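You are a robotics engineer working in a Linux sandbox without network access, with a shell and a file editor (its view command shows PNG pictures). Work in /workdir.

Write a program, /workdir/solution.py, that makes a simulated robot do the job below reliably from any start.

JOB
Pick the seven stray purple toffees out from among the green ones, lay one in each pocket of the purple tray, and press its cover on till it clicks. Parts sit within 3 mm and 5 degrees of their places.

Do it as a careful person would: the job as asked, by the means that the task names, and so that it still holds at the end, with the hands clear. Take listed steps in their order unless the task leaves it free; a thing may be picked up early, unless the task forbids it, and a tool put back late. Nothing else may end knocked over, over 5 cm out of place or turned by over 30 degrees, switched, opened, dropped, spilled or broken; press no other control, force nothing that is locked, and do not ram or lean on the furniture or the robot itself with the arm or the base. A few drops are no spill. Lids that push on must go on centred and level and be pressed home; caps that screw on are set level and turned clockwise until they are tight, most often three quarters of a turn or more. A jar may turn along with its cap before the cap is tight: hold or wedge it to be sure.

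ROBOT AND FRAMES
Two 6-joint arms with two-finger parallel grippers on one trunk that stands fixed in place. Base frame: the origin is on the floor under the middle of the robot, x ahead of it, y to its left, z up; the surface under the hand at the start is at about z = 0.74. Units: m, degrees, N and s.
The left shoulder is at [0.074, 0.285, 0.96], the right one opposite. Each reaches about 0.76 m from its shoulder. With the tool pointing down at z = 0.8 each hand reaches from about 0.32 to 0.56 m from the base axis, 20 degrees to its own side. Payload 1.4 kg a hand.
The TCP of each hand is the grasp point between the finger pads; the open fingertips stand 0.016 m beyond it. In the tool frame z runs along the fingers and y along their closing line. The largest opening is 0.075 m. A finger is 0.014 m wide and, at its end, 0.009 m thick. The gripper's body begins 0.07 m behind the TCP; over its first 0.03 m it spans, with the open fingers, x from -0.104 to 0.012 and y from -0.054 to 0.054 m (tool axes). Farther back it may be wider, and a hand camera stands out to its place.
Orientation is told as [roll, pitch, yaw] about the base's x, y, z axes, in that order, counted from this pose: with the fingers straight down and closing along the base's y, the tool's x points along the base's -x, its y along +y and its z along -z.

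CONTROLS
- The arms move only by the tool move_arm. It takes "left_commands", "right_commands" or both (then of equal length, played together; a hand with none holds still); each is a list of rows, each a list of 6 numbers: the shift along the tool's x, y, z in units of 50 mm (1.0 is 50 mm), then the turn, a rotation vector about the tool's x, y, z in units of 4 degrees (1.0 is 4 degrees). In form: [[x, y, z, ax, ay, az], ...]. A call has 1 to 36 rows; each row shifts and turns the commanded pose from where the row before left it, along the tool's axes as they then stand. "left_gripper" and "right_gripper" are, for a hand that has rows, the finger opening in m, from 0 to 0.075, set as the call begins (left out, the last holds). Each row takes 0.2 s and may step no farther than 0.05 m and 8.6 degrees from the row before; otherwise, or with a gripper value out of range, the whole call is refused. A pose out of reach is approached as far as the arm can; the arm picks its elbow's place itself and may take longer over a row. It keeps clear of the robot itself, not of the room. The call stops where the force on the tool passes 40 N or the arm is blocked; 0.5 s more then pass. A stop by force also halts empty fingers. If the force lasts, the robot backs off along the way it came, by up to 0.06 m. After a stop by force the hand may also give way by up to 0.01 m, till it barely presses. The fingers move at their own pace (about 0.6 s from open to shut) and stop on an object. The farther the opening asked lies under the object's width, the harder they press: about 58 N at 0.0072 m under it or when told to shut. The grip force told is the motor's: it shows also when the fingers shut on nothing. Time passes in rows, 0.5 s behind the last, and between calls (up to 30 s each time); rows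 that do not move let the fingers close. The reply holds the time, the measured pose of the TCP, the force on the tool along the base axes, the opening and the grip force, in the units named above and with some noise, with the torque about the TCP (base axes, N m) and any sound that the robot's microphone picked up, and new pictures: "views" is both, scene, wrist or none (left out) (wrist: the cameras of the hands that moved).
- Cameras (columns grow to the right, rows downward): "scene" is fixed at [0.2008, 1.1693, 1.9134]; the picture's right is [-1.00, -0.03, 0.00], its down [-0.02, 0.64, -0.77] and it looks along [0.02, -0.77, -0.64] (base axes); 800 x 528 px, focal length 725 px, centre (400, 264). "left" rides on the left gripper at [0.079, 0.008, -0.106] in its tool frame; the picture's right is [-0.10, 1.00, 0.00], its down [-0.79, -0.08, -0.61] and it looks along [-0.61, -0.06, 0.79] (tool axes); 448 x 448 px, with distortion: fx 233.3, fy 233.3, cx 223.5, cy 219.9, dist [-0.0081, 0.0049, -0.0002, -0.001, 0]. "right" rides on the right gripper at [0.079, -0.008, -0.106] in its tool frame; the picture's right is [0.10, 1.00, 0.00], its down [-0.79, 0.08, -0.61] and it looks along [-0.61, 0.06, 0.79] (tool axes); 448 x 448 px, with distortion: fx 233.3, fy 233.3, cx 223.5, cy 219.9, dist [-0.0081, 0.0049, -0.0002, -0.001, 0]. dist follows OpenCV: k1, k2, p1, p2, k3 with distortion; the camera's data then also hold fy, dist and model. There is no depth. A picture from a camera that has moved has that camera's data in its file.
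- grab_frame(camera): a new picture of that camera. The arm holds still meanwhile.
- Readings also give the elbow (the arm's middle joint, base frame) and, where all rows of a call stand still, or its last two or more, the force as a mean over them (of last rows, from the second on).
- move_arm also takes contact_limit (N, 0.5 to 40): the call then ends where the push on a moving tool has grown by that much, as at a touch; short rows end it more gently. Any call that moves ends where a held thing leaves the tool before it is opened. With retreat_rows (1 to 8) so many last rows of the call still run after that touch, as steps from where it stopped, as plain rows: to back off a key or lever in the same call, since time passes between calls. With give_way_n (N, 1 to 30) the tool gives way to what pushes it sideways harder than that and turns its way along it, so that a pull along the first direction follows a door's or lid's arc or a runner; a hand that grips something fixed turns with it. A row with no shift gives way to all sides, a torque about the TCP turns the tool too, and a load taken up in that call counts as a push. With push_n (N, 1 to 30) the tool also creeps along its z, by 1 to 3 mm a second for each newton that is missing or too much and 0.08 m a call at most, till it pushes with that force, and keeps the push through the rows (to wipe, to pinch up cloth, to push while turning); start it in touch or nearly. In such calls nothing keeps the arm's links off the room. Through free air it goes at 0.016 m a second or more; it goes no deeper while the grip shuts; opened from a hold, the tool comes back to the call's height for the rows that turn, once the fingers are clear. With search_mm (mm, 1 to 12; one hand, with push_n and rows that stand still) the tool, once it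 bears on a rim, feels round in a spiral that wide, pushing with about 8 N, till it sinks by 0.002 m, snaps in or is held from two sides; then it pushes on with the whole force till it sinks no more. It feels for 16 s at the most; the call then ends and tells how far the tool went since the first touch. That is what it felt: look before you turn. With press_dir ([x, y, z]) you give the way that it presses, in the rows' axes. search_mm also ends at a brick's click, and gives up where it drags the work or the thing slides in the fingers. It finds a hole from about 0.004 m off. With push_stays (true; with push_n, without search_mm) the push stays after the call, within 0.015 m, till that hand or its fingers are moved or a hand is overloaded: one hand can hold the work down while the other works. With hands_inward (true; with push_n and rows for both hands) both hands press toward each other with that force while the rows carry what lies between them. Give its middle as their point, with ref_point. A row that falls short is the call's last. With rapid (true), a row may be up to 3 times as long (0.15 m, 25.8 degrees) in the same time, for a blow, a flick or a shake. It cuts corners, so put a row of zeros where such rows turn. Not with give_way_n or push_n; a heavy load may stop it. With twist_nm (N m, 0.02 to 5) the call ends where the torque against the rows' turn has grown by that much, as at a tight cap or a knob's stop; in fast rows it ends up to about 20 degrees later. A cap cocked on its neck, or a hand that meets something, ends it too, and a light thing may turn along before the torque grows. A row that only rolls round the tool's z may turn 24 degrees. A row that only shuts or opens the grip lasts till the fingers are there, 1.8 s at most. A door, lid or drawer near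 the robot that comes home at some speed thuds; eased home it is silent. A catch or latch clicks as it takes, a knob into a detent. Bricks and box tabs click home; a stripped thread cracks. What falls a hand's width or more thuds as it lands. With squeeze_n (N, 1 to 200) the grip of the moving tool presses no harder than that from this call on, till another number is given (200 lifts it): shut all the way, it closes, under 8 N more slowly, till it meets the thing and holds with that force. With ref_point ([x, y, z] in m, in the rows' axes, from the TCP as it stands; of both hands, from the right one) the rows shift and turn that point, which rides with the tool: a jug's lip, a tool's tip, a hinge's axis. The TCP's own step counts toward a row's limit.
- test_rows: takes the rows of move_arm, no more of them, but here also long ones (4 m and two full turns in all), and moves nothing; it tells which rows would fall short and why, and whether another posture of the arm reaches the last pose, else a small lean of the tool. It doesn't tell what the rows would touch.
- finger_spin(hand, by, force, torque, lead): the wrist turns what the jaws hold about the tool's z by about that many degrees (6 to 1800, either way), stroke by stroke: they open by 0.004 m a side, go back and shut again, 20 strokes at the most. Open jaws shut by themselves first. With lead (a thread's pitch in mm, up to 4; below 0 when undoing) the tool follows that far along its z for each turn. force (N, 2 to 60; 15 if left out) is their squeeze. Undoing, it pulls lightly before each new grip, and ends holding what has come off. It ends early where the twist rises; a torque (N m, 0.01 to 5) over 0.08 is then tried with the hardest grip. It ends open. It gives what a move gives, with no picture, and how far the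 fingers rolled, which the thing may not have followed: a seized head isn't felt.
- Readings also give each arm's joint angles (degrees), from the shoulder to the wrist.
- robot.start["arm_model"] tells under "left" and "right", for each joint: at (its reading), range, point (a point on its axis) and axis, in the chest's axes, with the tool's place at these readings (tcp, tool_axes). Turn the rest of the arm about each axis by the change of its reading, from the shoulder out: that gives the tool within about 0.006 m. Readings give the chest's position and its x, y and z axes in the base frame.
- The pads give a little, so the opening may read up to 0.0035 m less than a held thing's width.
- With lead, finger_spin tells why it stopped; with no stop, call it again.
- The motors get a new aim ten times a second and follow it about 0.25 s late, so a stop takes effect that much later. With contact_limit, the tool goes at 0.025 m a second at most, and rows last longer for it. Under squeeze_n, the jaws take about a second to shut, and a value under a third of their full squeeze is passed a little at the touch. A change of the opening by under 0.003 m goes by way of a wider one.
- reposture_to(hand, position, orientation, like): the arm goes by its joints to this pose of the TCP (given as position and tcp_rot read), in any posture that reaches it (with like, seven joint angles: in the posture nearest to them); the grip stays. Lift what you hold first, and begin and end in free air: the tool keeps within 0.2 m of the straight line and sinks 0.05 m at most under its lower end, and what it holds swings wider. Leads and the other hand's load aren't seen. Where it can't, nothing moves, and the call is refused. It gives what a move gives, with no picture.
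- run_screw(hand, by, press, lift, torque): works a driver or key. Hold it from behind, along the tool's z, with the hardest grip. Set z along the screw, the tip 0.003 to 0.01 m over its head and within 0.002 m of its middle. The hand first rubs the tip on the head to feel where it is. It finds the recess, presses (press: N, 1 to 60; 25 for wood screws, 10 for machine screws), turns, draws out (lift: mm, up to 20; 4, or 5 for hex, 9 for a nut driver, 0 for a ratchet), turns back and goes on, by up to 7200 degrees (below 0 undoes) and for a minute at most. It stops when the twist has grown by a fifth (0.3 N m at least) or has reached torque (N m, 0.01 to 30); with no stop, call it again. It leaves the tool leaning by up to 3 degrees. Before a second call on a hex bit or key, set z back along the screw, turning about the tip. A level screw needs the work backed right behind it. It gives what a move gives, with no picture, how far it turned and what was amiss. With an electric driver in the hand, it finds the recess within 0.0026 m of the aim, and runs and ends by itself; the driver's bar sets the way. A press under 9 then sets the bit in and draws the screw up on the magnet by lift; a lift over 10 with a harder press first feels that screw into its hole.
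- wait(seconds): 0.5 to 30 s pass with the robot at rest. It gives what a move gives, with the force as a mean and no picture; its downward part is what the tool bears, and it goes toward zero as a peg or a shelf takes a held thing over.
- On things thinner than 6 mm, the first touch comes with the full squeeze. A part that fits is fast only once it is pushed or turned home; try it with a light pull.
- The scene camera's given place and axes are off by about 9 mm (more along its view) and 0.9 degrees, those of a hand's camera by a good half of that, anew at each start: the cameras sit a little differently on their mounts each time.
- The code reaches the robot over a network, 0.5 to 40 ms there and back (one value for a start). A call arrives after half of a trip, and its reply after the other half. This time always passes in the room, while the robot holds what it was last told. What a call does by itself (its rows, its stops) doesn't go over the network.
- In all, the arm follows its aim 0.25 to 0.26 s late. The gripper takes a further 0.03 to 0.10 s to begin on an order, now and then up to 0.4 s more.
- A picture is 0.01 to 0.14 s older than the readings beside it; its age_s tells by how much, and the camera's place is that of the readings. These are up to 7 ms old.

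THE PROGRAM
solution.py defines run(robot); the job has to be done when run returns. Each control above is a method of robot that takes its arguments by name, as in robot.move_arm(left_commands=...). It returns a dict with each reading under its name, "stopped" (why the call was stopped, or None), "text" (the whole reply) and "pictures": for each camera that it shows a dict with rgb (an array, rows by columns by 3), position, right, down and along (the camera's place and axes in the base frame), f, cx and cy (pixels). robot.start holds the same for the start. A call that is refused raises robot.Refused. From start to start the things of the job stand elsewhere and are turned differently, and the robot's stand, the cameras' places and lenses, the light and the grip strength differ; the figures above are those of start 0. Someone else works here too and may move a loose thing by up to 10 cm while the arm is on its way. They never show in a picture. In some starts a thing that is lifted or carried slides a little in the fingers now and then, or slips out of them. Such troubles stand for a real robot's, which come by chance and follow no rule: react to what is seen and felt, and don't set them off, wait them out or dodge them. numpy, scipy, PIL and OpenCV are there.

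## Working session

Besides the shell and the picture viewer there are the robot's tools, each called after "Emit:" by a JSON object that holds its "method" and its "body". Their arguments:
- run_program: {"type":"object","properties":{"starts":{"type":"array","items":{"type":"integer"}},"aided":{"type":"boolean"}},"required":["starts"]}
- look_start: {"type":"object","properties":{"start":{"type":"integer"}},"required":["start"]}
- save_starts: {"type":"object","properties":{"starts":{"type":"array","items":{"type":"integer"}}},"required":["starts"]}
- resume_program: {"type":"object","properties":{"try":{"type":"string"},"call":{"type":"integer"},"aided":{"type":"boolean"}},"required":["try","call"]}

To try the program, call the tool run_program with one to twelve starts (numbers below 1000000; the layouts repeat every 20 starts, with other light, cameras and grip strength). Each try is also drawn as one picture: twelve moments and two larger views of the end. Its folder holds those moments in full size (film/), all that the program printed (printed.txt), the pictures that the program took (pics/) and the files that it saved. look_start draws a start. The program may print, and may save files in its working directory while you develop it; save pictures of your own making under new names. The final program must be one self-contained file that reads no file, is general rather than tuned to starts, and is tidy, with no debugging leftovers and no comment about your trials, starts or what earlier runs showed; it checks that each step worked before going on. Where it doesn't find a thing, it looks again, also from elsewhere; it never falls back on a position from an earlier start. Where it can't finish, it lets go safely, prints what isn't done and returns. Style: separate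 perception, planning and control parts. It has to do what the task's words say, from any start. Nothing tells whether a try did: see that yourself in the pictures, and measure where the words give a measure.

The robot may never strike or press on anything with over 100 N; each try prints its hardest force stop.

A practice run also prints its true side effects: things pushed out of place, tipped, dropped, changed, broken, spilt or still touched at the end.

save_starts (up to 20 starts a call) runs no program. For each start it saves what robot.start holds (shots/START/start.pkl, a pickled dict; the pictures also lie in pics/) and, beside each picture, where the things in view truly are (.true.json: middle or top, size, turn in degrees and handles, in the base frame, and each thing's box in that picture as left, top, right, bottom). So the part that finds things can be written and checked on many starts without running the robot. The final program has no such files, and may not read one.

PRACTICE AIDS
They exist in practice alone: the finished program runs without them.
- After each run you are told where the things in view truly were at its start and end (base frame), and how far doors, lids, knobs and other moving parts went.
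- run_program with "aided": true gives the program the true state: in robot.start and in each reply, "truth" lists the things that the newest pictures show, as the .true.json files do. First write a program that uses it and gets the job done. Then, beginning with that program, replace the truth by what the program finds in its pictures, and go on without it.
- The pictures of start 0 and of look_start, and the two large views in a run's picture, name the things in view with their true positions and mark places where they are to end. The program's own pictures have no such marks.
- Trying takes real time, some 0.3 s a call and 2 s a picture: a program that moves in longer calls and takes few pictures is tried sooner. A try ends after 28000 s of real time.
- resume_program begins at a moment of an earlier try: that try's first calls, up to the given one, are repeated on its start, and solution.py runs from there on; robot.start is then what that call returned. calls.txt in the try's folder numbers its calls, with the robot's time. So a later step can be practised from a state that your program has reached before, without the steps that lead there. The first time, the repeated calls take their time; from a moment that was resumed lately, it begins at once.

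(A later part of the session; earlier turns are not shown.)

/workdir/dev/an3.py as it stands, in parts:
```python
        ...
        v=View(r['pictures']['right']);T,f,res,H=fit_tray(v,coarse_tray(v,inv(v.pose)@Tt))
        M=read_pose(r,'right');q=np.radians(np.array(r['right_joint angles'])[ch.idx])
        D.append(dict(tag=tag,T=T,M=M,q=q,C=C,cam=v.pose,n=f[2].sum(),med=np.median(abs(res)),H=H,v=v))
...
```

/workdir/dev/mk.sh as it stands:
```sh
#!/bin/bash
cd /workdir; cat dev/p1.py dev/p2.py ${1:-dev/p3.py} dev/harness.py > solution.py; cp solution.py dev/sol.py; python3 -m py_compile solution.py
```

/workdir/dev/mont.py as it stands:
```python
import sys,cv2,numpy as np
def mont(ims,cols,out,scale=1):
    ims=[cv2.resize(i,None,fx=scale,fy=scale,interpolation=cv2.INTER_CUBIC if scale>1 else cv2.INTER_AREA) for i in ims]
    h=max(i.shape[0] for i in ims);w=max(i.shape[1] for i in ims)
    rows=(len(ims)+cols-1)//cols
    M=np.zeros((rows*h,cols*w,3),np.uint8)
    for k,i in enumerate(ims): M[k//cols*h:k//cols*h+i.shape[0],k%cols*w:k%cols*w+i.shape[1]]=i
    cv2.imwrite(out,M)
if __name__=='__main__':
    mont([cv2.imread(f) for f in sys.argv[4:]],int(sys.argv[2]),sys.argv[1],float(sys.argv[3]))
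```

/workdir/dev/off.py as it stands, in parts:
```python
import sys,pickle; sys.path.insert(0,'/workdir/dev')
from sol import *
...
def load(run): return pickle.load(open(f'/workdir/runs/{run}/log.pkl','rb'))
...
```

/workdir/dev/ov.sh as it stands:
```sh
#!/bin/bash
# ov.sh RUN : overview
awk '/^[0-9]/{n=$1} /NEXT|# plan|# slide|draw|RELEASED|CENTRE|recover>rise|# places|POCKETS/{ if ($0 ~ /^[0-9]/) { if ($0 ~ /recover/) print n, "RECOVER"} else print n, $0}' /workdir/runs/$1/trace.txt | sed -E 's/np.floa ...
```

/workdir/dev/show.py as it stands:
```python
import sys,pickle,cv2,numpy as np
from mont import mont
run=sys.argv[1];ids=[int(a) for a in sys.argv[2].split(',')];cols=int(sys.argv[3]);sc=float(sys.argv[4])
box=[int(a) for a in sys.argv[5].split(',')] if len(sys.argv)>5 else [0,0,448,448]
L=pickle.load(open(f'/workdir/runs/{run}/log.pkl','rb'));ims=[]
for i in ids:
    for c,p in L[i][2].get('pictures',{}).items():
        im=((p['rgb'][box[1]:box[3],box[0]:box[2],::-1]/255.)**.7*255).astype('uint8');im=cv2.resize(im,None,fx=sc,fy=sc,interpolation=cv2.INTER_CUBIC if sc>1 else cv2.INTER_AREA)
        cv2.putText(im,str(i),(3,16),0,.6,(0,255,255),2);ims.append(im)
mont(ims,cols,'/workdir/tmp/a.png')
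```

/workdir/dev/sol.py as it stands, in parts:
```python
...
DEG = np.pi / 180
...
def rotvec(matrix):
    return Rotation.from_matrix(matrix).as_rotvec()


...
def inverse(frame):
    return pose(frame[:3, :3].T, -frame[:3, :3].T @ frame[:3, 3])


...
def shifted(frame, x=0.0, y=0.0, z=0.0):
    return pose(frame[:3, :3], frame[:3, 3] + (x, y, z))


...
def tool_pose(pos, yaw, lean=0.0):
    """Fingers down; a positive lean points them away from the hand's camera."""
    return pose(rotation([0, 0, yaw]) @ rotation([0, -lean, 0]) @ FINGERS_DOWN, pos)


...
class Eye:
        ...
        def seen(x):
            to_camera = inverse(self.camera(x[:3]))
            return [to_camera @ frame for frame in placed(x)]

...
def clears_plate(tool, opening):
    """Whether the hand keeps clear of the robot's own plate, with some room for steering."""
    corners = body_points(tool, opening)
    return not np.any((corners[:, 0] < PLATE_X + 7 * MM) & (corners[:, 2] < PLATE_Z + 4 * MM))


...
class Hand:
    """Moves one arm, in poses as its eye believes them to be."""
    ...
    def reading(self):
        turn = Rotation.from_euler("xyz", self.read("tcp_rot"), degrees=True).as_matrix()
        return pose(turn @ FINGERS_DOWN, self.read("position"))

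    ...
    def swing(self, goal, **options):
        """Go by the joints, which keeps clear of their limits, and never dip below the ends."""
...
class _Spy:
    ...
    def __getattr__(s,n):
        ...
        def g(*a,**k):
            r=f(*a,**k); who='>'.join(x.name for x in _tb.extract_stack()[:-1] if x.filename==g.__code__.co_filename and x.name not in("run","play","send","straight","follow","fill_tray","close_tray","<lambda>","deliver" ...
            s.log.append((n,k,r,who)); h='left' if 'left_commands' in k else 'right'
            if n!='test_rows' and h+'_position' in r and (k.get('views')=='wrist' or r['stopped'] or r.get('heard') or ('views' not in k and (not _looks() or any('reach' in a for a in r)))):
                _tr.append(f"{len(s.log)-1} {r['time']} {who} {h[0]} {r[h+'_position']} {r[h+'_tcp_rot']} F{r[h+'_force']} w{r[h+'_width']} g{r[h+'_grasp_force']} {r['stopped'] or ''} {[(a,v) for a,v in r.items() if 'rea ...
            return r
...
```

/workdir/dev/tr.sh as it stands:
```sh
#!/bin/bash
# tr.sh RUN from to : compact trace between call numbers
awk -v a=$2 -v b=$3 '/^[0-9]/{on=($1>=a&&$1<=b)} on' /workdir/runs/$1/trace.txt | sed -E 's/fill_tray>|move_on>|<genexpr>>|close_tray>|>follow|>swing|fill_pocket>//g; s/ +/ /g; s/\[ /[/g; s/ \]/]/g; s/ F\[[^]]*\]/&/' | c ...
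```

```bash
cd /workdir; dev/tr.sh 021_start23 296 385 190 | grep -v "OFFSET\|# seated\|bin score" | head -150
```

```text
296 355.3 persist>locate_tray>look_at r [0.3126, -0.3575, 0.9118] [2.1, 18.2, -12.2] F[0.7, 0.2, -0.1] w0.0305 g16.7 
 # level match_tray 1 [271.8 -341.48 740.] -92.28 178 370 [-0.83 -4.64 -8.42] True
298 358.9 persist>put_in_pocket r [0.3074, -0.2972, 0.8305] [0.1, -20.1, -2.2] F[1.5, -0.3, -0.3] w0.0305 g17.7 
299 359.6 persist>put_in_pocket r [0.3074, -0.2972, 0.8305] [0.1, -20.1, -2.2] F[0.9, -0.2, -0.4] w0.0305 g17.0 
 # held 0.92 0.86 0.89
 # level match_tray 1 [284.75 -345.76 740.] -90.8 57 370 [-2.4 -4.44 5.09] False
300 360.5 persist>rise r [0.3057, -0.2974, 0.8403] [0.1, -20.0, -2.2] F[-0.1, -0.7, -1.4] w0.0305 g16.9 
303 363.7 persist>locate_tray>look_at r [0.3134, -0.3504, 0.9218] [0.4, 19.4, -11.0] F[-1.8, 0.7, -0.2] w0.0305 g16.6 
 # level match_tray 1 [271.66 -342.29 740.] -92.22 176 370 [-0.94 -4.64 -8.6] True
305 367.2 persist>put_in_pocket r [0.3077, -0.2985, 0.8315] [0.5, -20.1, -2.1] F[0.5, 0.0, 0.1] w0.0305 g17.1 
 # held 0.92 0.86 0.9
 # level match_tray 1 [271.75 -345.61 740.] -90.79 58 370 [-2.47 -4.38 5.03] False
306 368.1 persist>recover>rise r [0.3076, -0.2984, 0.8315] [0.5, -20.1, -2.1] F[0.5, -0.8, 0.3] w0.0305 g17.1 
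308 372.2 persist>recover r [0.3429, 0.069, 0.8309] [3.2, -20.6, 78.4] F[-2.2, -3.3, -0.4] w0.0305 g17.3 
310 373.9 persist>recover>set_down>go r [0.3423, 0.0693, 0.7875] [3.2, -20.4, 78.4] F[0.8, -0.4, 0.0] w0.0305 g16.9 
312 375.7 persist>recover>set_down>nudge r [0.3432, 0.0685, 0.7662] [3.2, -20.5, 78.4] F[0.1, -0.3, 0.5] w0.0305 g17.0 
314 377.8 persist>recover>set_down>release>grip r [0.3428, 0.0688, 0.7663] [3.1, -20.5, 78.7] F[0.6, 1.4, 0.8] w0.0375 g0.0 
316 379.8 persist>recover>set_down>release>rise r [0.3415, 0.0677, 0.8232] [3.4, -20.2, 78.7] F[-0.7, -0.6, -0.7] w0.0375 g0.0 
318 381.3 persist>recover>rise r [0.3417, 0.0684, 0.8371] [3.4, -20.2, 78.7] F[-0.4, -0.2, -0.5] w0.0375 g0.0 
321 386.8 persist>inspect_tray>look_at r [0.316, -0.3484, 0.8636] [1.2, 19.6, -10.6] F[1.6, -0.3, 0.4] w0.0047 g0.0 
322 387.5 persist>inspect_tray>look_at r [0.3159, -0.3484, 0.8636] [1.2, 19.6, -10.6] F[1.0, 0.1, 0.2] w0.0047 g0.1 
 # level match_tray 1 [271.26 -342.05 740.] -92.21 187 370 [-0.65 -4.64 -8.45] True
 # POCKETS [4] [0, 1, 2, 3, 5, 6] []
 # toffees [([304, -384, 771], 0.86), ([236, -363, 758], 0.53), ([237, -406, 762], 0.83), ([237, -321, 775], 0.92), ([241, -277, 765], 0.47), ([307, -344, 768], 0.78)]
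 # tray draw 144.04 False
324 393.7 persist>survey>locate_bin>look_at r [0.3065, -0.1067, 0.9223] [0.8, 4.7, 38.7] F[-0.3, -0.8, -0.6] w0.0047 g0.0 
325 394.4 persist>survey>locate_bin>look_at r [0.3065, -0.1067, 0.9223] [0.8, 4.7, 38.7] F[0.4, -0.7, -0.7] w0.0047 g0.0 
 # toffees [([351, 85, 749], 0.92)]
 # level match_bin 2 [347.26 -37.54 740.] -90.04 188 272 [-1.73 -4.78 -3.25] True
 # toffees [([354, 84, 751], 0.92)]
 # level match_bin 2 [347.28 -37.58 740.] -90.04 188 272 [-1.74 -4.77 -3.22] True
 # toffees [([354, 84, 751], 0.92)]
 # NEXT [353.72 83.73 751.23] 166.06 0
327 402.6 persist>plan>examine>look_at r [0.3533, 0.0876, 0.8386] [1.5, -5.1, 52.2] F[-1.9, -2.9, 0.6] w0.0047 g0.1 
 # toffees [([344, 82, 751], 0.94)]
 # level match_bin 2 [337.09 -39.25 740.] -90.08 91 272 [-2.24 -3.73 -0.61] True
 # toffees [([343, 80, 753], 0.97)]
 # level match_bin 2 [337.14 -39.46 740.] -90.08 92 272 [-2.31 -3.65 -0.67] True
 # toffees [([344, 80, 753], 0.97)]
 # plan right 14 16 cost 14.7 grip 14.7 w 0.042 lean 24 tilt -5 wall 6.6 nb 8.0
329 406.5 persist>pick r [0.3388, 0.0719, 0.8254] [8.9, -20.8, 74.9] F[0.8, 1.9, -0.7] w0.0419 g0.0 
 # toffee [344.21 77.53 750.44] 166.82 0.92
331 408.4 persist>pick>go r [0.3415, 0.0695, 0.7901] [8.5, -21.6, 75.4] F[-0.4, -0.2, 0.5] w0.0419 g0.0 
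 # toffee [345.05 77.77 749.76] 166.81 0.89
 # steer [2.25 -0.73 -8.7 0.05 0.34 0.07]
333 410.1 persist>pick>steer>nudge r [0.3435, 0.0684, 0.7816] [8.4, -21.6, 75.4] F[0.1, 0.1, 1.1] w0.0419 g0.2 
 # toffee [344.93 77.34 750.11] 166.77 0.92
 # steer [0.12 -0.06 0.16 0.09 0.44 0.08]
 # toffee [344.93 77.32 750.12] 166.77 0.92
 # steer [0.12 -0.07 -9.83 0.09 0.44 0.08]
335 411.9 persist>pick>steer>nudge r [0.3428, 0.0688, 0.7703] [9.2, -21.4, 75.2] F[-1.6, -0.3, 0.4] w0.0419 g0.0 
 # toffee [344.99 77.43 749.95] 166.97 0.81
 # steer [0.91 -0.37 1.3 0.09 -0.34 0.16]
 # toffee [344.99 77.44 749.95] 166.97 0.81
 # steer [0.92 -0.36 -7.7 0.09 -0.34 0.16]
337 413.5 persist>pick>reach_down>steer>nudge r [0.3438, 0.0698, 0.7626] [8.9, -21.9, 75.7] F[0.3, 0.3, -0.5] w0.0419 g0.1 
 # toffee [345.27 77.28 750.21] 166.75 0.81
 # steer [0.16 -1.51 0.26 -0.29 0.07 -0.47]
 # toffee [345.27 77.27 750.22] 166.75 0.81
 # steer [-0.23 -1.44 -0.15 -0.8 -2.15 -1.49]
339 415.1 persist>pick>steer>nudge r [0.3437, 0.0674, 0.7585] [7.5, -21.7, 75.1] F[1.4, 2.1, 0.2] w0.0419 g0.2 
 # toffee [343.87 78.25 750.36] 167.02 0.75
 # steer [-1.48 1.93 4.09 -0.36 -0.97 -0.04]
341 416.8 persist>pick>steer>nudge r [0.3424, 0.0684, 0.7595] [6.4, -21.2, 75.6] F[1.2, 0.1, -0.9] w0.0419 g0.1 
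342 417.6 persist>pick>steer>nudge r [0.3424, 0.0684, 0.7596] [6.4, -21.2, 75.6] F[-0.8, 0.3, -0.3] w0.0419 g0.1 
 # toffee [343.64 78.79 749.75] 167.15 0.81
 # steer [-0.39 1.47 2.38 0.38 -0.11 0.07]
343 418.9 persist>pick>grip r [0.3429, 0.0687, 0.762] [6.2, -21.3, 75.5] F[4.4, 3.3, -2.1] w0.0387 g0.1 
350 428.7 persist>pick>nudge r [0.3387, 0.0683, 0.7578] [4.2, -21.2, 75.6] F[-2.2, -4.1, 0.2] w0.0389 g0.0 
 # toffee [341.98 78.44 749.35] 166.62 0.78
 # steer [1.19 1.32 3.36 0.29 -0.39 -0.58]
352 431.2 persist>pick>reach_down>steer>nudge r [0.3416, 0.0686, 0.7605] [3.9, -21.6, 75.2] F[-3.2, -2.9, 0.5] w0.0356 g0.0 
353 432.5 persist>pick>reach_down>steer>nudge r [0.3407, 0.0698, 0.7607] [3.8, -21.7, 75.3] F[-0.2, -1.6, -0.1] w0.0356 g0.0 
354 433.9 persist>pick>reach_down>steer>nudge r [0.3411, 0.0696, 0.7614] [3.8, -21.8, 75.3] F[-2.3, -2.5, -0.5] w0.0356 g0.1 
355 435.1 persist>pick>reach_down>steer>nudge r [0.3407, 0.0698, 0.7622] [3.9, -21.6, 75.3] F[-0.5, -0.3, -0.4] w0.0341 g0.1 
356 435.9 persist>pick>reach_down>steer>nudge r [0.3408, 0.0698, 0.7622] [3.9, -21.6, 75.3] F[0.2, -0.8, -0.3] w0.0341 g0.0 
 # toffee [342.65 78.5 748.94] 166.69 0.86
 # steer [-0.24 -0.12 -1.45 -0.05 -0.02 -0.12]
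358 438.6 persist>pick>grip r [0.341, 0.0702, 0.7621] [3.8, -21.8, 75.3] F[0.4, 1.0, 0.0] w0.0304 g17.8 
 # toffee [342.88 79.07 748.83] 166.78 0.78
 # grip [-0.09 9.17 12.52] planned [-0. 9.07 11.14]
360 440.7 persist>pick>rise r [0.3407, 0.0693, 0.8235] [3.8, -21.7, 75.3] F[0.0, -0.3, -1.2] w0.0304 g17.6 
 # held 0.93 0.89 0.89
362 444.9 persist>put_in_pocket r [0.3071, -0.2963, 0.8252] [1.6, -20.8, -2.5] F[1.4, 0.2, 0.2] w0.0304 g17.9 
 # held 0.93 0.86 0.9
 # level match_tray 1 [267.28 -346.36 740.] -90.9 105 370 [-2.49 -4.24 5.13] True
364 447.1 persist>put_in_pocket>go r [0.2944, -0.3016, 0.787] [2.0, -20.5, -1.9] F[0.4, 0.2, 1.4] w0.0304 g17.4 
 # held 0.91 0.85 0.88
 # level match_tray 1 [266.88 -346.19 740.] -90.93 78 370 [-2.57 -4.24 4.95] True
 # steer [0.11 -0.92 -12.07 0.1 0.04 0.23]
365 448.0 persist>put_in_pocket>steer>nudge r [0.2944, -0.3016, 0.787] [2.0, -20.5, -1.9] F[0.5, 0.5, 0.9] w0.0304 g17.8 [('right hand out of reach, approached as far as the arm can', "row 1
366 448.8 persist>put_in_pocket>steer>nudge r [0.2944, -0.3016, 0.787] [2.0, -20.5, -1.9] F[0.2, 0.2, 1.0] w0.0304 g17.3 
 # held 0.91 0.85 0.88
 # level match_tray 1 [266.98 -346.18 740.] -90.92 78 370 [-2.57 -4.24 4.9] True
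 # steer [0.21 -0.91 -12.02 0.1 0.03 0.23]
367 449.6 persist>put_in_pocket>steer>nudge r [0.2943, -0.3016, 0.787] [2.0, -20.5, -1.9] F[0.4, 0.4, 1.0] w0.0304 g17.5 [('right hand out of reach, approached as far as the arm can', "row 1
368 450.3 persist>put_in_pocket>steer>nudge r [0.2943, -0.3016, 0.787] [2.0, -20.5, -1.9] F[-0.2, 1.1, 0.3] w0.0304 g17.4 
 # held 0.91 0.84 0.88
 # level match_tray 1 [267.07 -346.21 740.] -90.92 76 370 [-2.58 -4.26 4.85] True
 # steer [0.4 -0.94 -11.98 0.11 0.05 0.23]
 # held 0.91 0.84 0.88
 # level match_tray 1 [267.09 -346.22 740.] -90.92 76 370 [-2.59 -4.27 4.85] True
 # steer [0.41 -0.95 -19.97 0.12 0.06 0.23]
369 451.2 persist>put_in_pocket>steer>nudge r [0.2943, -0.3016, 0.7869] [2.0, -20.5, -1.9] F[0.3, 0.6, 0.1] w0.0304 g17.5 [('right hand out of reach, approached as far as the arm can', "row 
370 452.0 persist>put_in_pocket>steer>nudge r [0.2942, -0.3016, 0.7869] [2.0, -20.5, -1.9] F[0.2, 0.7, 0.2] w0.0304 g17.3 
 # held 0.91 0.84 0.88
 # level match_tray 1 [267.03 -346.18 740.] -90.9 78 370 [-2.57 -4.27 4.92] True
 # steer [0.45 -0.91 -19.94 0.11 0.06 0.25]
371 452.8 persist>put_in_pocket>steer>nudge r [0.2942, -0.3016, 0.7869] [2.0, -20.5, -1.9] F[0.2, 1.0, 1.1] w0.0304 g17.7 [('right hand out of reach, approached as far as the arm can', "row 
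372 453.6 persist>put_in_pocket>steer>nudge r [0.2942, -0.3017, 0.7869] [2.0, -20.5, -1.9] F[-0.4, 1.2, 0.1] w0.0304 g17.8 
 # held 0.91 0.84 0.88
 # level match_tray 1 [267. -346.25 740.] -90.91 75 370 [-2.56 -4.23 4.89] True
 # steer [0.43 -0.88 -19.91 0.1 0.03 0.24]
 # held 0.91 0.84 0.88
 # level match_tray 1 [266.98 -346.24 740.] -90.92 75 370 [-2.56 -4.21 4.89] True
 # steer [0.41 -0.88 -19.92 0.1 0.01 0.23]
373 454.5 persist>put_in_pocket>steer>nudge r [0.2942, -0.3017, 0.7869] [2.0, -20.5, -1.9] F[0.0, 0.8, 1.4] w0.0304 g17.6 [('right hand out of reach, approached as far as the arm can', "row 
374 455.2 persist>put_in_pocket>steer>nudge r [0.2941, -0.3017, 0.7869] [2.0, -20.4, -1.9] F[-1.1, 1.6, 1.5] w0.0304 g16.7 
 # held 0.91 0.84 0.88
 # level match_tray 1 [266.89 -346.19 740.] -90.94 77 370 [-2.56 -4.24 4.89] True
 # steer [0.44 -0.83 -19.91 0.09 -0.06 0.21]
375 456.1 persist>put_in_pocket>steer>nudge r [0.2941, -0.3017, 0.7868] [2.0, -20.4, -1.9] F[-0.1, -0.1, 0.6] w0.0304 g17.9 [('right hand out of reach, approached as far as the arm can', "ro
376 456.8 persist>put_in_pocket>steer>nudge r [0.2941, -0.3017, 0.7868] [2.0, -20.4, -1.9] F[0.6, 1.1, 1.0] w0.0304 g17.6 
 # held 0.91 0.84 0.88
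 # level match_tray 1 [266.91 -346.25 740.] -90.93 75 370 [-2.59 -4.26 4.89] True
 # steer [0.45 -0.89 -19.81 0.12 -0.05 0.22]
377 458.0 persist>rise r [0.2926, -0.3012, 0.827] [2.0, -20.4, -1.9] F[1.0, 0.0, -1.3] w0.0304 g17.8 
380 461.2 persist>locate_tray>look_at r [0.3099, -0.3563, 0.9076] [2.7, 18.7, -11.6] F[-1.6, 0.1, 0.0] w0.0304 g17.5 
381 462.0 persist>locate_tray>look_at r [0.3099, -0.3563, 0.9076] [2.7, 18.7, -11.6] F[-2.0, 0.9, -0.9] w0.0304 g17.9 
 # level match_tray 1 [272.09 -341.77 740.] -92.19 173 370 [-0.8 -4.67 -8.31] True
383 465.5 persist>put_in_pocket r [0.3079, -0.2983, 0.8339] [0.3, -19.9, -2.1] F[-0.9, -0.6, -1.7] w0.0304 g17.6 
384 466.3 persist>put_in_pocket r [0.3079, -0.2982, 0.8339] [0.3, -20.0, -2.1] F[0.4, 0.0, -0.5] w0.0304 g17.9 
 # held 0.92 0.86 0.89
 # level match_tray 1 [283.87 -344.95 740.] -90.61 45 370 [-1.81 -4.81 4.47] False
385 467.1 persist>rise r [0.3069, -0.2979, 0.8399] [0.3, -19.9, -2.0] F[-1.3, -0.5, -2.3] w0.0304 g18.1 
```

```bash
cd /workdir; python3 - <<'EOF'
import sys,glob,re; sys.path.insert(0,'/workdir/dev')
from off import *
from collections import Counter
for d in sorted(glob.glob('runs/021_*')):
    L=load(d[5:]); seen=set()
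    for i,(n,k,r,who) in enumerate(L[1:],1):
        s='left' if 'left_commands' in k else 'right'
        for a in r:
            if 'reach' in a:
                key=(who,re.sub(r'[\d.]+','',str(r[a]))[:80])
                if key not in seen:
                    seen.add(key); print(d[9:],i,who[-50:],r[s+'_position'],r[s+'_tcp_rot'],r[s+'_joint angles'],r[s+'_width'],str(r[a])[:200])
EOF
cd dev; python3 show.py 021_start23 299,305,364,384 4 1
```

```text
start10 278 on><genexpr>>fill_pocket>put_in_pocket>steer>nudge [0.3024, -0.2401, 0.7822] [-2.8, -21.2, -0.5] [17.0, 7.4, 0.0, 148.5, 4.7, 99.0, 16.5] 0.0306 row 2 (row 2: the arm would meet the robot's body; short by 0.005 m and 0.0 degrees)
start2 764 persist>take_cover>steer>nudge [0.5803, -0.2509, 0.8044] [-4.9, -8.3, 36.2] [7.8, 70.0, 0.0, 34.4, 66.0, 90.4, -28.1] 0.0335 row 2 (row 2: joint 4 at its end (1 is at the shoulder); short by 0.003 m and 2.0 degrees)
start23 365 sist>move_on>fill_pocket>put_in_pocket>steer>nudge [0.2944, -0.3016, 0.787] [2.0, -20.5, -1.9] [-1.8, 2.8, 0.0, 152.0, 4.6, 88.0, 0.1] 0.0304 row 1 (row 1: the arm would meet the robot's body; short by 0.005 m and 0.0 degrees)
start23 455 on><genexpr>>fill_pocket>put_in_pocket>steer>nudge [0.292, -0.3008, 0.7874] [2.4, -20.6, -1.6] [-2.0, 2.2, 0.0, 152.6, 4.7, 87.4, -0.4] 0.0301 row 1 (row 1: the arm would meet the robot's body; short by 0.007 m and 0.0 degrees)
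start23 735 ist>move_on><genexpr>>fill_pocket>put_in_pocket>go [0.297, -0.3016, 0.7869] [1.8, -21.1, -1.6] [-1.6, 3.0, 0.0, 152.1, 3.8, 88.2, 0.0] 0.0305 row 3 (row 3: the arm would meet the robot's body; short by 0.004 m and 0.0 degrees)
start23 970 persist>move_on>fill_pocket>put_in_pocket>go [0.2969, -0.301, 0.7871] [1.8, -21.2, -1.7] [-1.5, 2.8, 0.0, 152.1, 3.8, 88.2, 0.2] 0.0303 row 4 (row 4: the arm would meet the robot's body; short by 0.003 m and 0.0 degrees)
```

View /workdir/tmp/a.png

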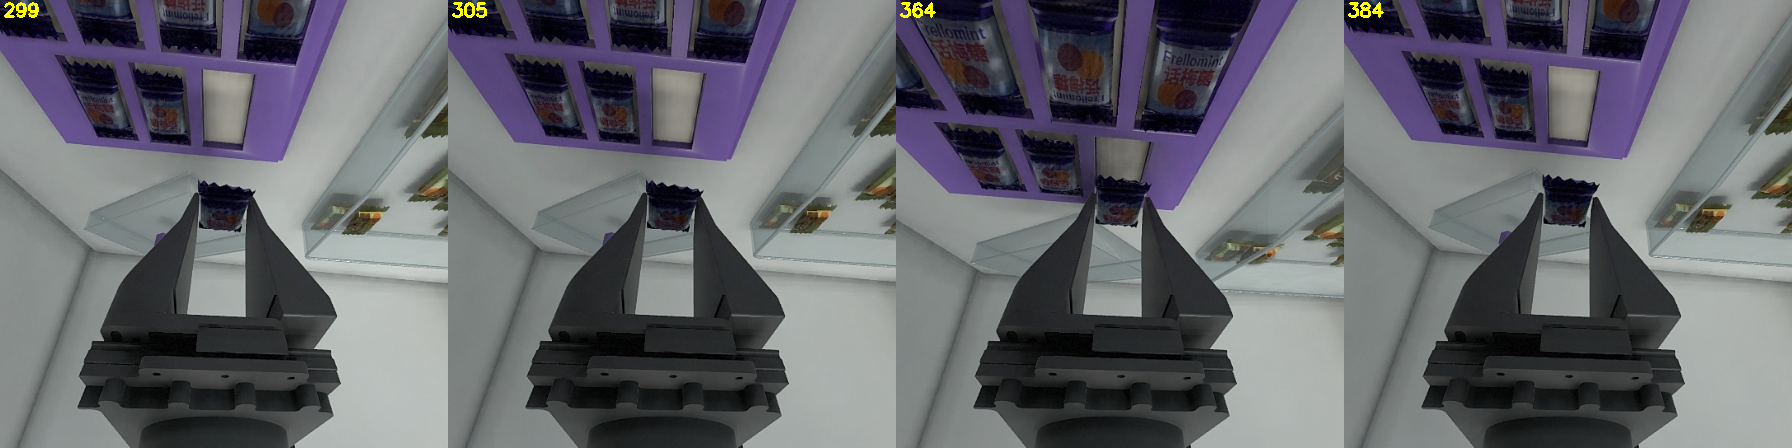

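```bash
cd /workdir; cat > dev/e15.py <<'EOF'


def run(robot):
    import re, pickle
    out=[]
    for side,ys in (('right',(-0.55,-0.42,-0.3,-0.22,-0.1,0.05)),('left',(-0.08,0.05,0.17))):
        hand=Hand(robot,side)
        if side=='right': Hand(robot,'left').swing(tool_pose((0.28,0.40,0.98),0),look=False)
        else:
            right.swing(tool_pose((0.32,-0.38,0.95),0),look=False); hand.reply=right.reply; hand.command=hand.reading()
        right=hand
        hand.swing(tool_pose((0.36,-0.25 if side=='right' else 0.15,0.9),0),opening=0.04,look=False)
        for y,yaw,lean,z in product(ys,(-20,0,20,50,90,-50,-90),(-15,0,8,16,24),(0.765,0.83)):
            if side=='right' and yaw<-20 and y>-0.35 or side=='left' and yaw>20 or side=='right' and yaw>20 and y<-0.35: continue
            if z>0.8 and lean not in (0,24): continue
            tool=tool_pose((0.4,y,z),yaw*DEG,lean*DEG)
            x=next((x for x in np.arange(0.4,0.1,-0.001) if not clears_plate(shifted(tool,x-0.4),0.04)),0.17)
            x0=max(x,0.17)+0.045
            path=[shifted(tool,x0-0.4-0.003*i) for i in range(34)]
            rows=[]
            for before,after in zip([hand.command]+path,path):
                step=inverse(before)@after
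                rows.append(np.r_[step[:3,3]/0.05,rotvec(step[:3,:3])/(4*DEG)].tolist())
            try: r=robot.test_rows(**{side+'_commands':rows})
            except robot.Refused as e: r={'refused':str(e)}
            out.append((side,y,yaw,lean,z,x,x0,{k:v for k,v in r.items() if 'short' in k or 'refus' in k}))
    pickle.dump(out,open('probe.pkl','wb'))
EOF
dev/mk.sh dev/e15.py; cp dev/sol.py tmp/sol_probe.py; for s in 13 17 19 10; do echo "== $s"; dev/ov.sh 021_start$s 130 | grep -v "draw" | grep -B3 -A1 RECOVER | head -60; done
```

```text
== 13
260 RELEASED 5
261 NEXT [317.63 175.51 748.96] 173.68 1
264 plan right 12 24 cost 20.3 grip 12.7 w 0.042 lean 24 tilt 0 wall 9.1 nb 6.7
274 RECOVER
278 POCKETS [0, 6] [1, 2, 3, 4, 5] []
--
306 POCKETS [0, 6] [1, 2, 3, 4, 5] []
310 NEXT [321.32 175.46 751.44] 173.33 2
312 plan right 12 24 cost 23.7 grip 16.1 w 0.042 lean 24 tilt -9 wall 7.9 nb 6.2
324 RECOVER
327 POCKETS [0, 6] [1, 2, 3, 4, 5] []
--
385 plan right 14 24 None
398 places [(8, [70, -85], 75), (12, [70, -85], 165), (11, [35, 90], 135), (11, [70, -85], 120), (7, [70, -85], 30), (12, [-20, -1
401 plan left 12 48 cost 13.4 grip 7.5 w 0.038 lean -10 tilt 5 wall 10.6 nb 6.5
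406 RECOVER
414 POCKETS [0] [1, 2, 3, 4, 5, 6] []
--
419 plan right 14 24 None
426 places [(13, [70, -85], 165), (9, [70, -85], 75), (12, [35, 90], 135), (12, [70, -85], 120), (7, [70, -85], 30), (12, [-20, -1
429 plan left 12 48 cost 13.5 grip 8.8 w 0.042 lean -10 tilt 14 wall 11.0 nb 8.3
442 RECOVER
449 POCKETS [0] [1, 2, 3, 4, 5, 6] []
== 17
== 19
== 10
224 plan right 52 16 None
224 NEXT [361.48 -83.91 747.63] 105.09 1
227 plan right 65 24 cost 22.6 grip 19.0 w 0.035500000000000004 lean -10 tilt 14 wall 5.4 nb -1.1
241 RECOVER
244 POCKETS [1, 2, 4] [0, 3, 5, 6] []
248 NEXT [340.72 159.42 747.05] -1.87 1
251 plan right 12 24 cost 20.7 grip 14.7 w 0.042 lean 24 tilt -5 wall 5.2 nb 5.0
331 RECOVER
343 RECOVER
346 POCKETS [1, 2, 4] [0, 3, 5, 6] []
--
354 plan right 13 16 cost 23.8 grip 17.8 w 0.042 lean 24 tilt -14 wall 5.5 nb 3.5
354 NEXT [348.4 162.51 746.82] 174.99 1
357 plan right 14 24 cost 22.1 grip 16.1 w 0.042 lean 24 tilt -9 wall 5.1 nb 6.2
442 RECOVER
457 POCKETS [1, 2, 4] [0, 3, 5, 6] []
--
466 plan right 14 24 cost 26.9 grip 20.9 w 0.042 lean 24 tilt -14 wall 3.5 nb 5.8
479 places [(11, [35, 90], 0), (20, [35, 90], 90), (8, [75, -85], 15), (5, [75, -85], 105), (8, [75, -85], 150), (25, [35, 90], 45
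481 plan left 12 48 cost 8.0 grip 1.9 w 0.042 lean -10 tilt 0 wall 7.9 nb 4.5
486 RECOVER
494 POCKETS [1, 2, 4] [0, 3, 5, 6] []
```

Emit:
{"method": "run_program", "body": {"starts": [0], "aided": true}}

```text
start 0: the program ran to its end; ended at 30 s after 324 calls; force stops 0; side effects: none; picture: runs/022_start0/film.png
truly, at the start (base frame, m): tasting tray middle [0.266, -0.291, 0.747], turned -78.0 degrees; purple toffee middle [0.201, 0.111, 0.752], turned -176.0 degrees; purple toffee middle [0.226, -0.034, 0.752], turned 180.0 degrees; purple toffee middle [0.285, 0.169, 0.752], turned 1.0 degrees; purple toffee middle [0.29, 0.069, 0.752], turned 146.0 degrees; purple toffee middle [0.323, -0.065, 0.752], turned -71.0 degrees; purple toffee middle [0.36, 0.139, 0.752], turned 21.0 degrees; purple toffee middle [0.398, 0.032, 0.752], turned -165.0 degrees; tray cover middle [0.484, -0.272, 0.765], turned -82.0 degrees; green toffee middle [0.236, 0.015, 0.752], turned -94.0 degrees; green toffee middle [0.319, 0.025, 0.752], turned 105.0 degrees; green toffee middle [0.315, -0.012, 0.752], turned -75.0 degrees; low sweet bin middle [0.303, 0.051, 0.765], turned -78.0 degrees; green toffee middle [0.212, 0.061, 0.752], turned 89.0 degrees; green toffee middle [0.276, 0.119, 0.752], turned -84.0 degrees; green toffee middle [0.367, 0.086, 0.752], turned -65.0 degrees
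truly, at the end (base frame, m): tasting tray middle [0.266, -0.291, 0.747], turned -78.0 degrees; purple toffee middle [0.201, 0.111, 0.752], turned -176.0 degrees; purple toffee middle [0.226, -0.034, 0.752], turned 180.0 degrees; purple toffee middle [0.285, 0.169, 0.752], turned 1.0 degrees; purple toffee middle [0.29, 0.069, 0.752], turned 146.0 degrees; purple toffee middle [0.323, -0.065, 0.752], turned -71.0 degrees; purple toffee middle [0.36, 0.139, 0.752], turned 21.0 degrees; purple toffee middle [0.398, 0.032, 0.752], turned -165.0 degrees; tray cover middle [0.484, -0.272, 0.765], turned -82.0 degrees; green toffee middle [0.359, 0.193, 0.752], turned 103.0 degrees; green toffee middle [0.367, 0.086, 0.752], turned -65.0 degrees; green toffee middle [0.276, 0.119, 0.752], turned -84.0 degrees; low sweet bin middle [0.303, 0.051, 0.765], turned -78.0 degrees; stand post middle [0.293, 0.305, 0.795], turned -90.0 degrees; green toffee middle [0.319, 0.025, 0.752], turned 105.0 degrees; lollipop sign middle [0.385, 0.34, 0.807], turned -90.0 degrees
```

```bash
cd /workdir && wc -l dev/p1.py dev/p2.py dev/p3.py && cat dev/mk.sh && ls dev
```

```text
  776 dev/p1.py
  474 dev/p2.py
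  619 dev/p3.py
 1869 total
#!/bin/bash
cd /workdir; cat dev/p1.py dev/p2.py ${1:-dev/p3.py} dev/harness.py > solution.py; cp solution.py dev/sol.py; python3 -m py_compile solution.py
__pycache__
an10.py
an11.py
an12.py
an13.py
an14.py
an15.py
an16.py
an17.py
an18.py
an19.py
an20.py
an21.py
an22.py
an23.py
an24.py
an25.py
an26.py
an27.py
an28.py
an29.py
an3.py
an30.py
an31.py
an6.py
an9.py
base.py
core.py
e1.py
e10.py
e11.py
e12.py
e13.py
e14.py
e15.py
e2.py
e3.py
e4.py
e5.py
e6.py
e7.py
e8.py
e9.py
ed.py
fit0.py
grips.py
harness.py
kin.py
mk.sh
mont.py
off.py
ov.sh
p1.py
p1_old.py
p1_v1.py
p1_v2.py
p1_v3.py
p1_v4.py
p2.py
p2_old.py
p2_v1.py
p2_v2.py
p2_v3.py
p2_v4.py
p3.py
p3_v1.py
p3_v2.py
p3_v3.py
p3_v4.py
plan20.py
plot.py
reach.py
rect.py
show.py
sim20.py
sol.py
tips.py
tr.sh
```

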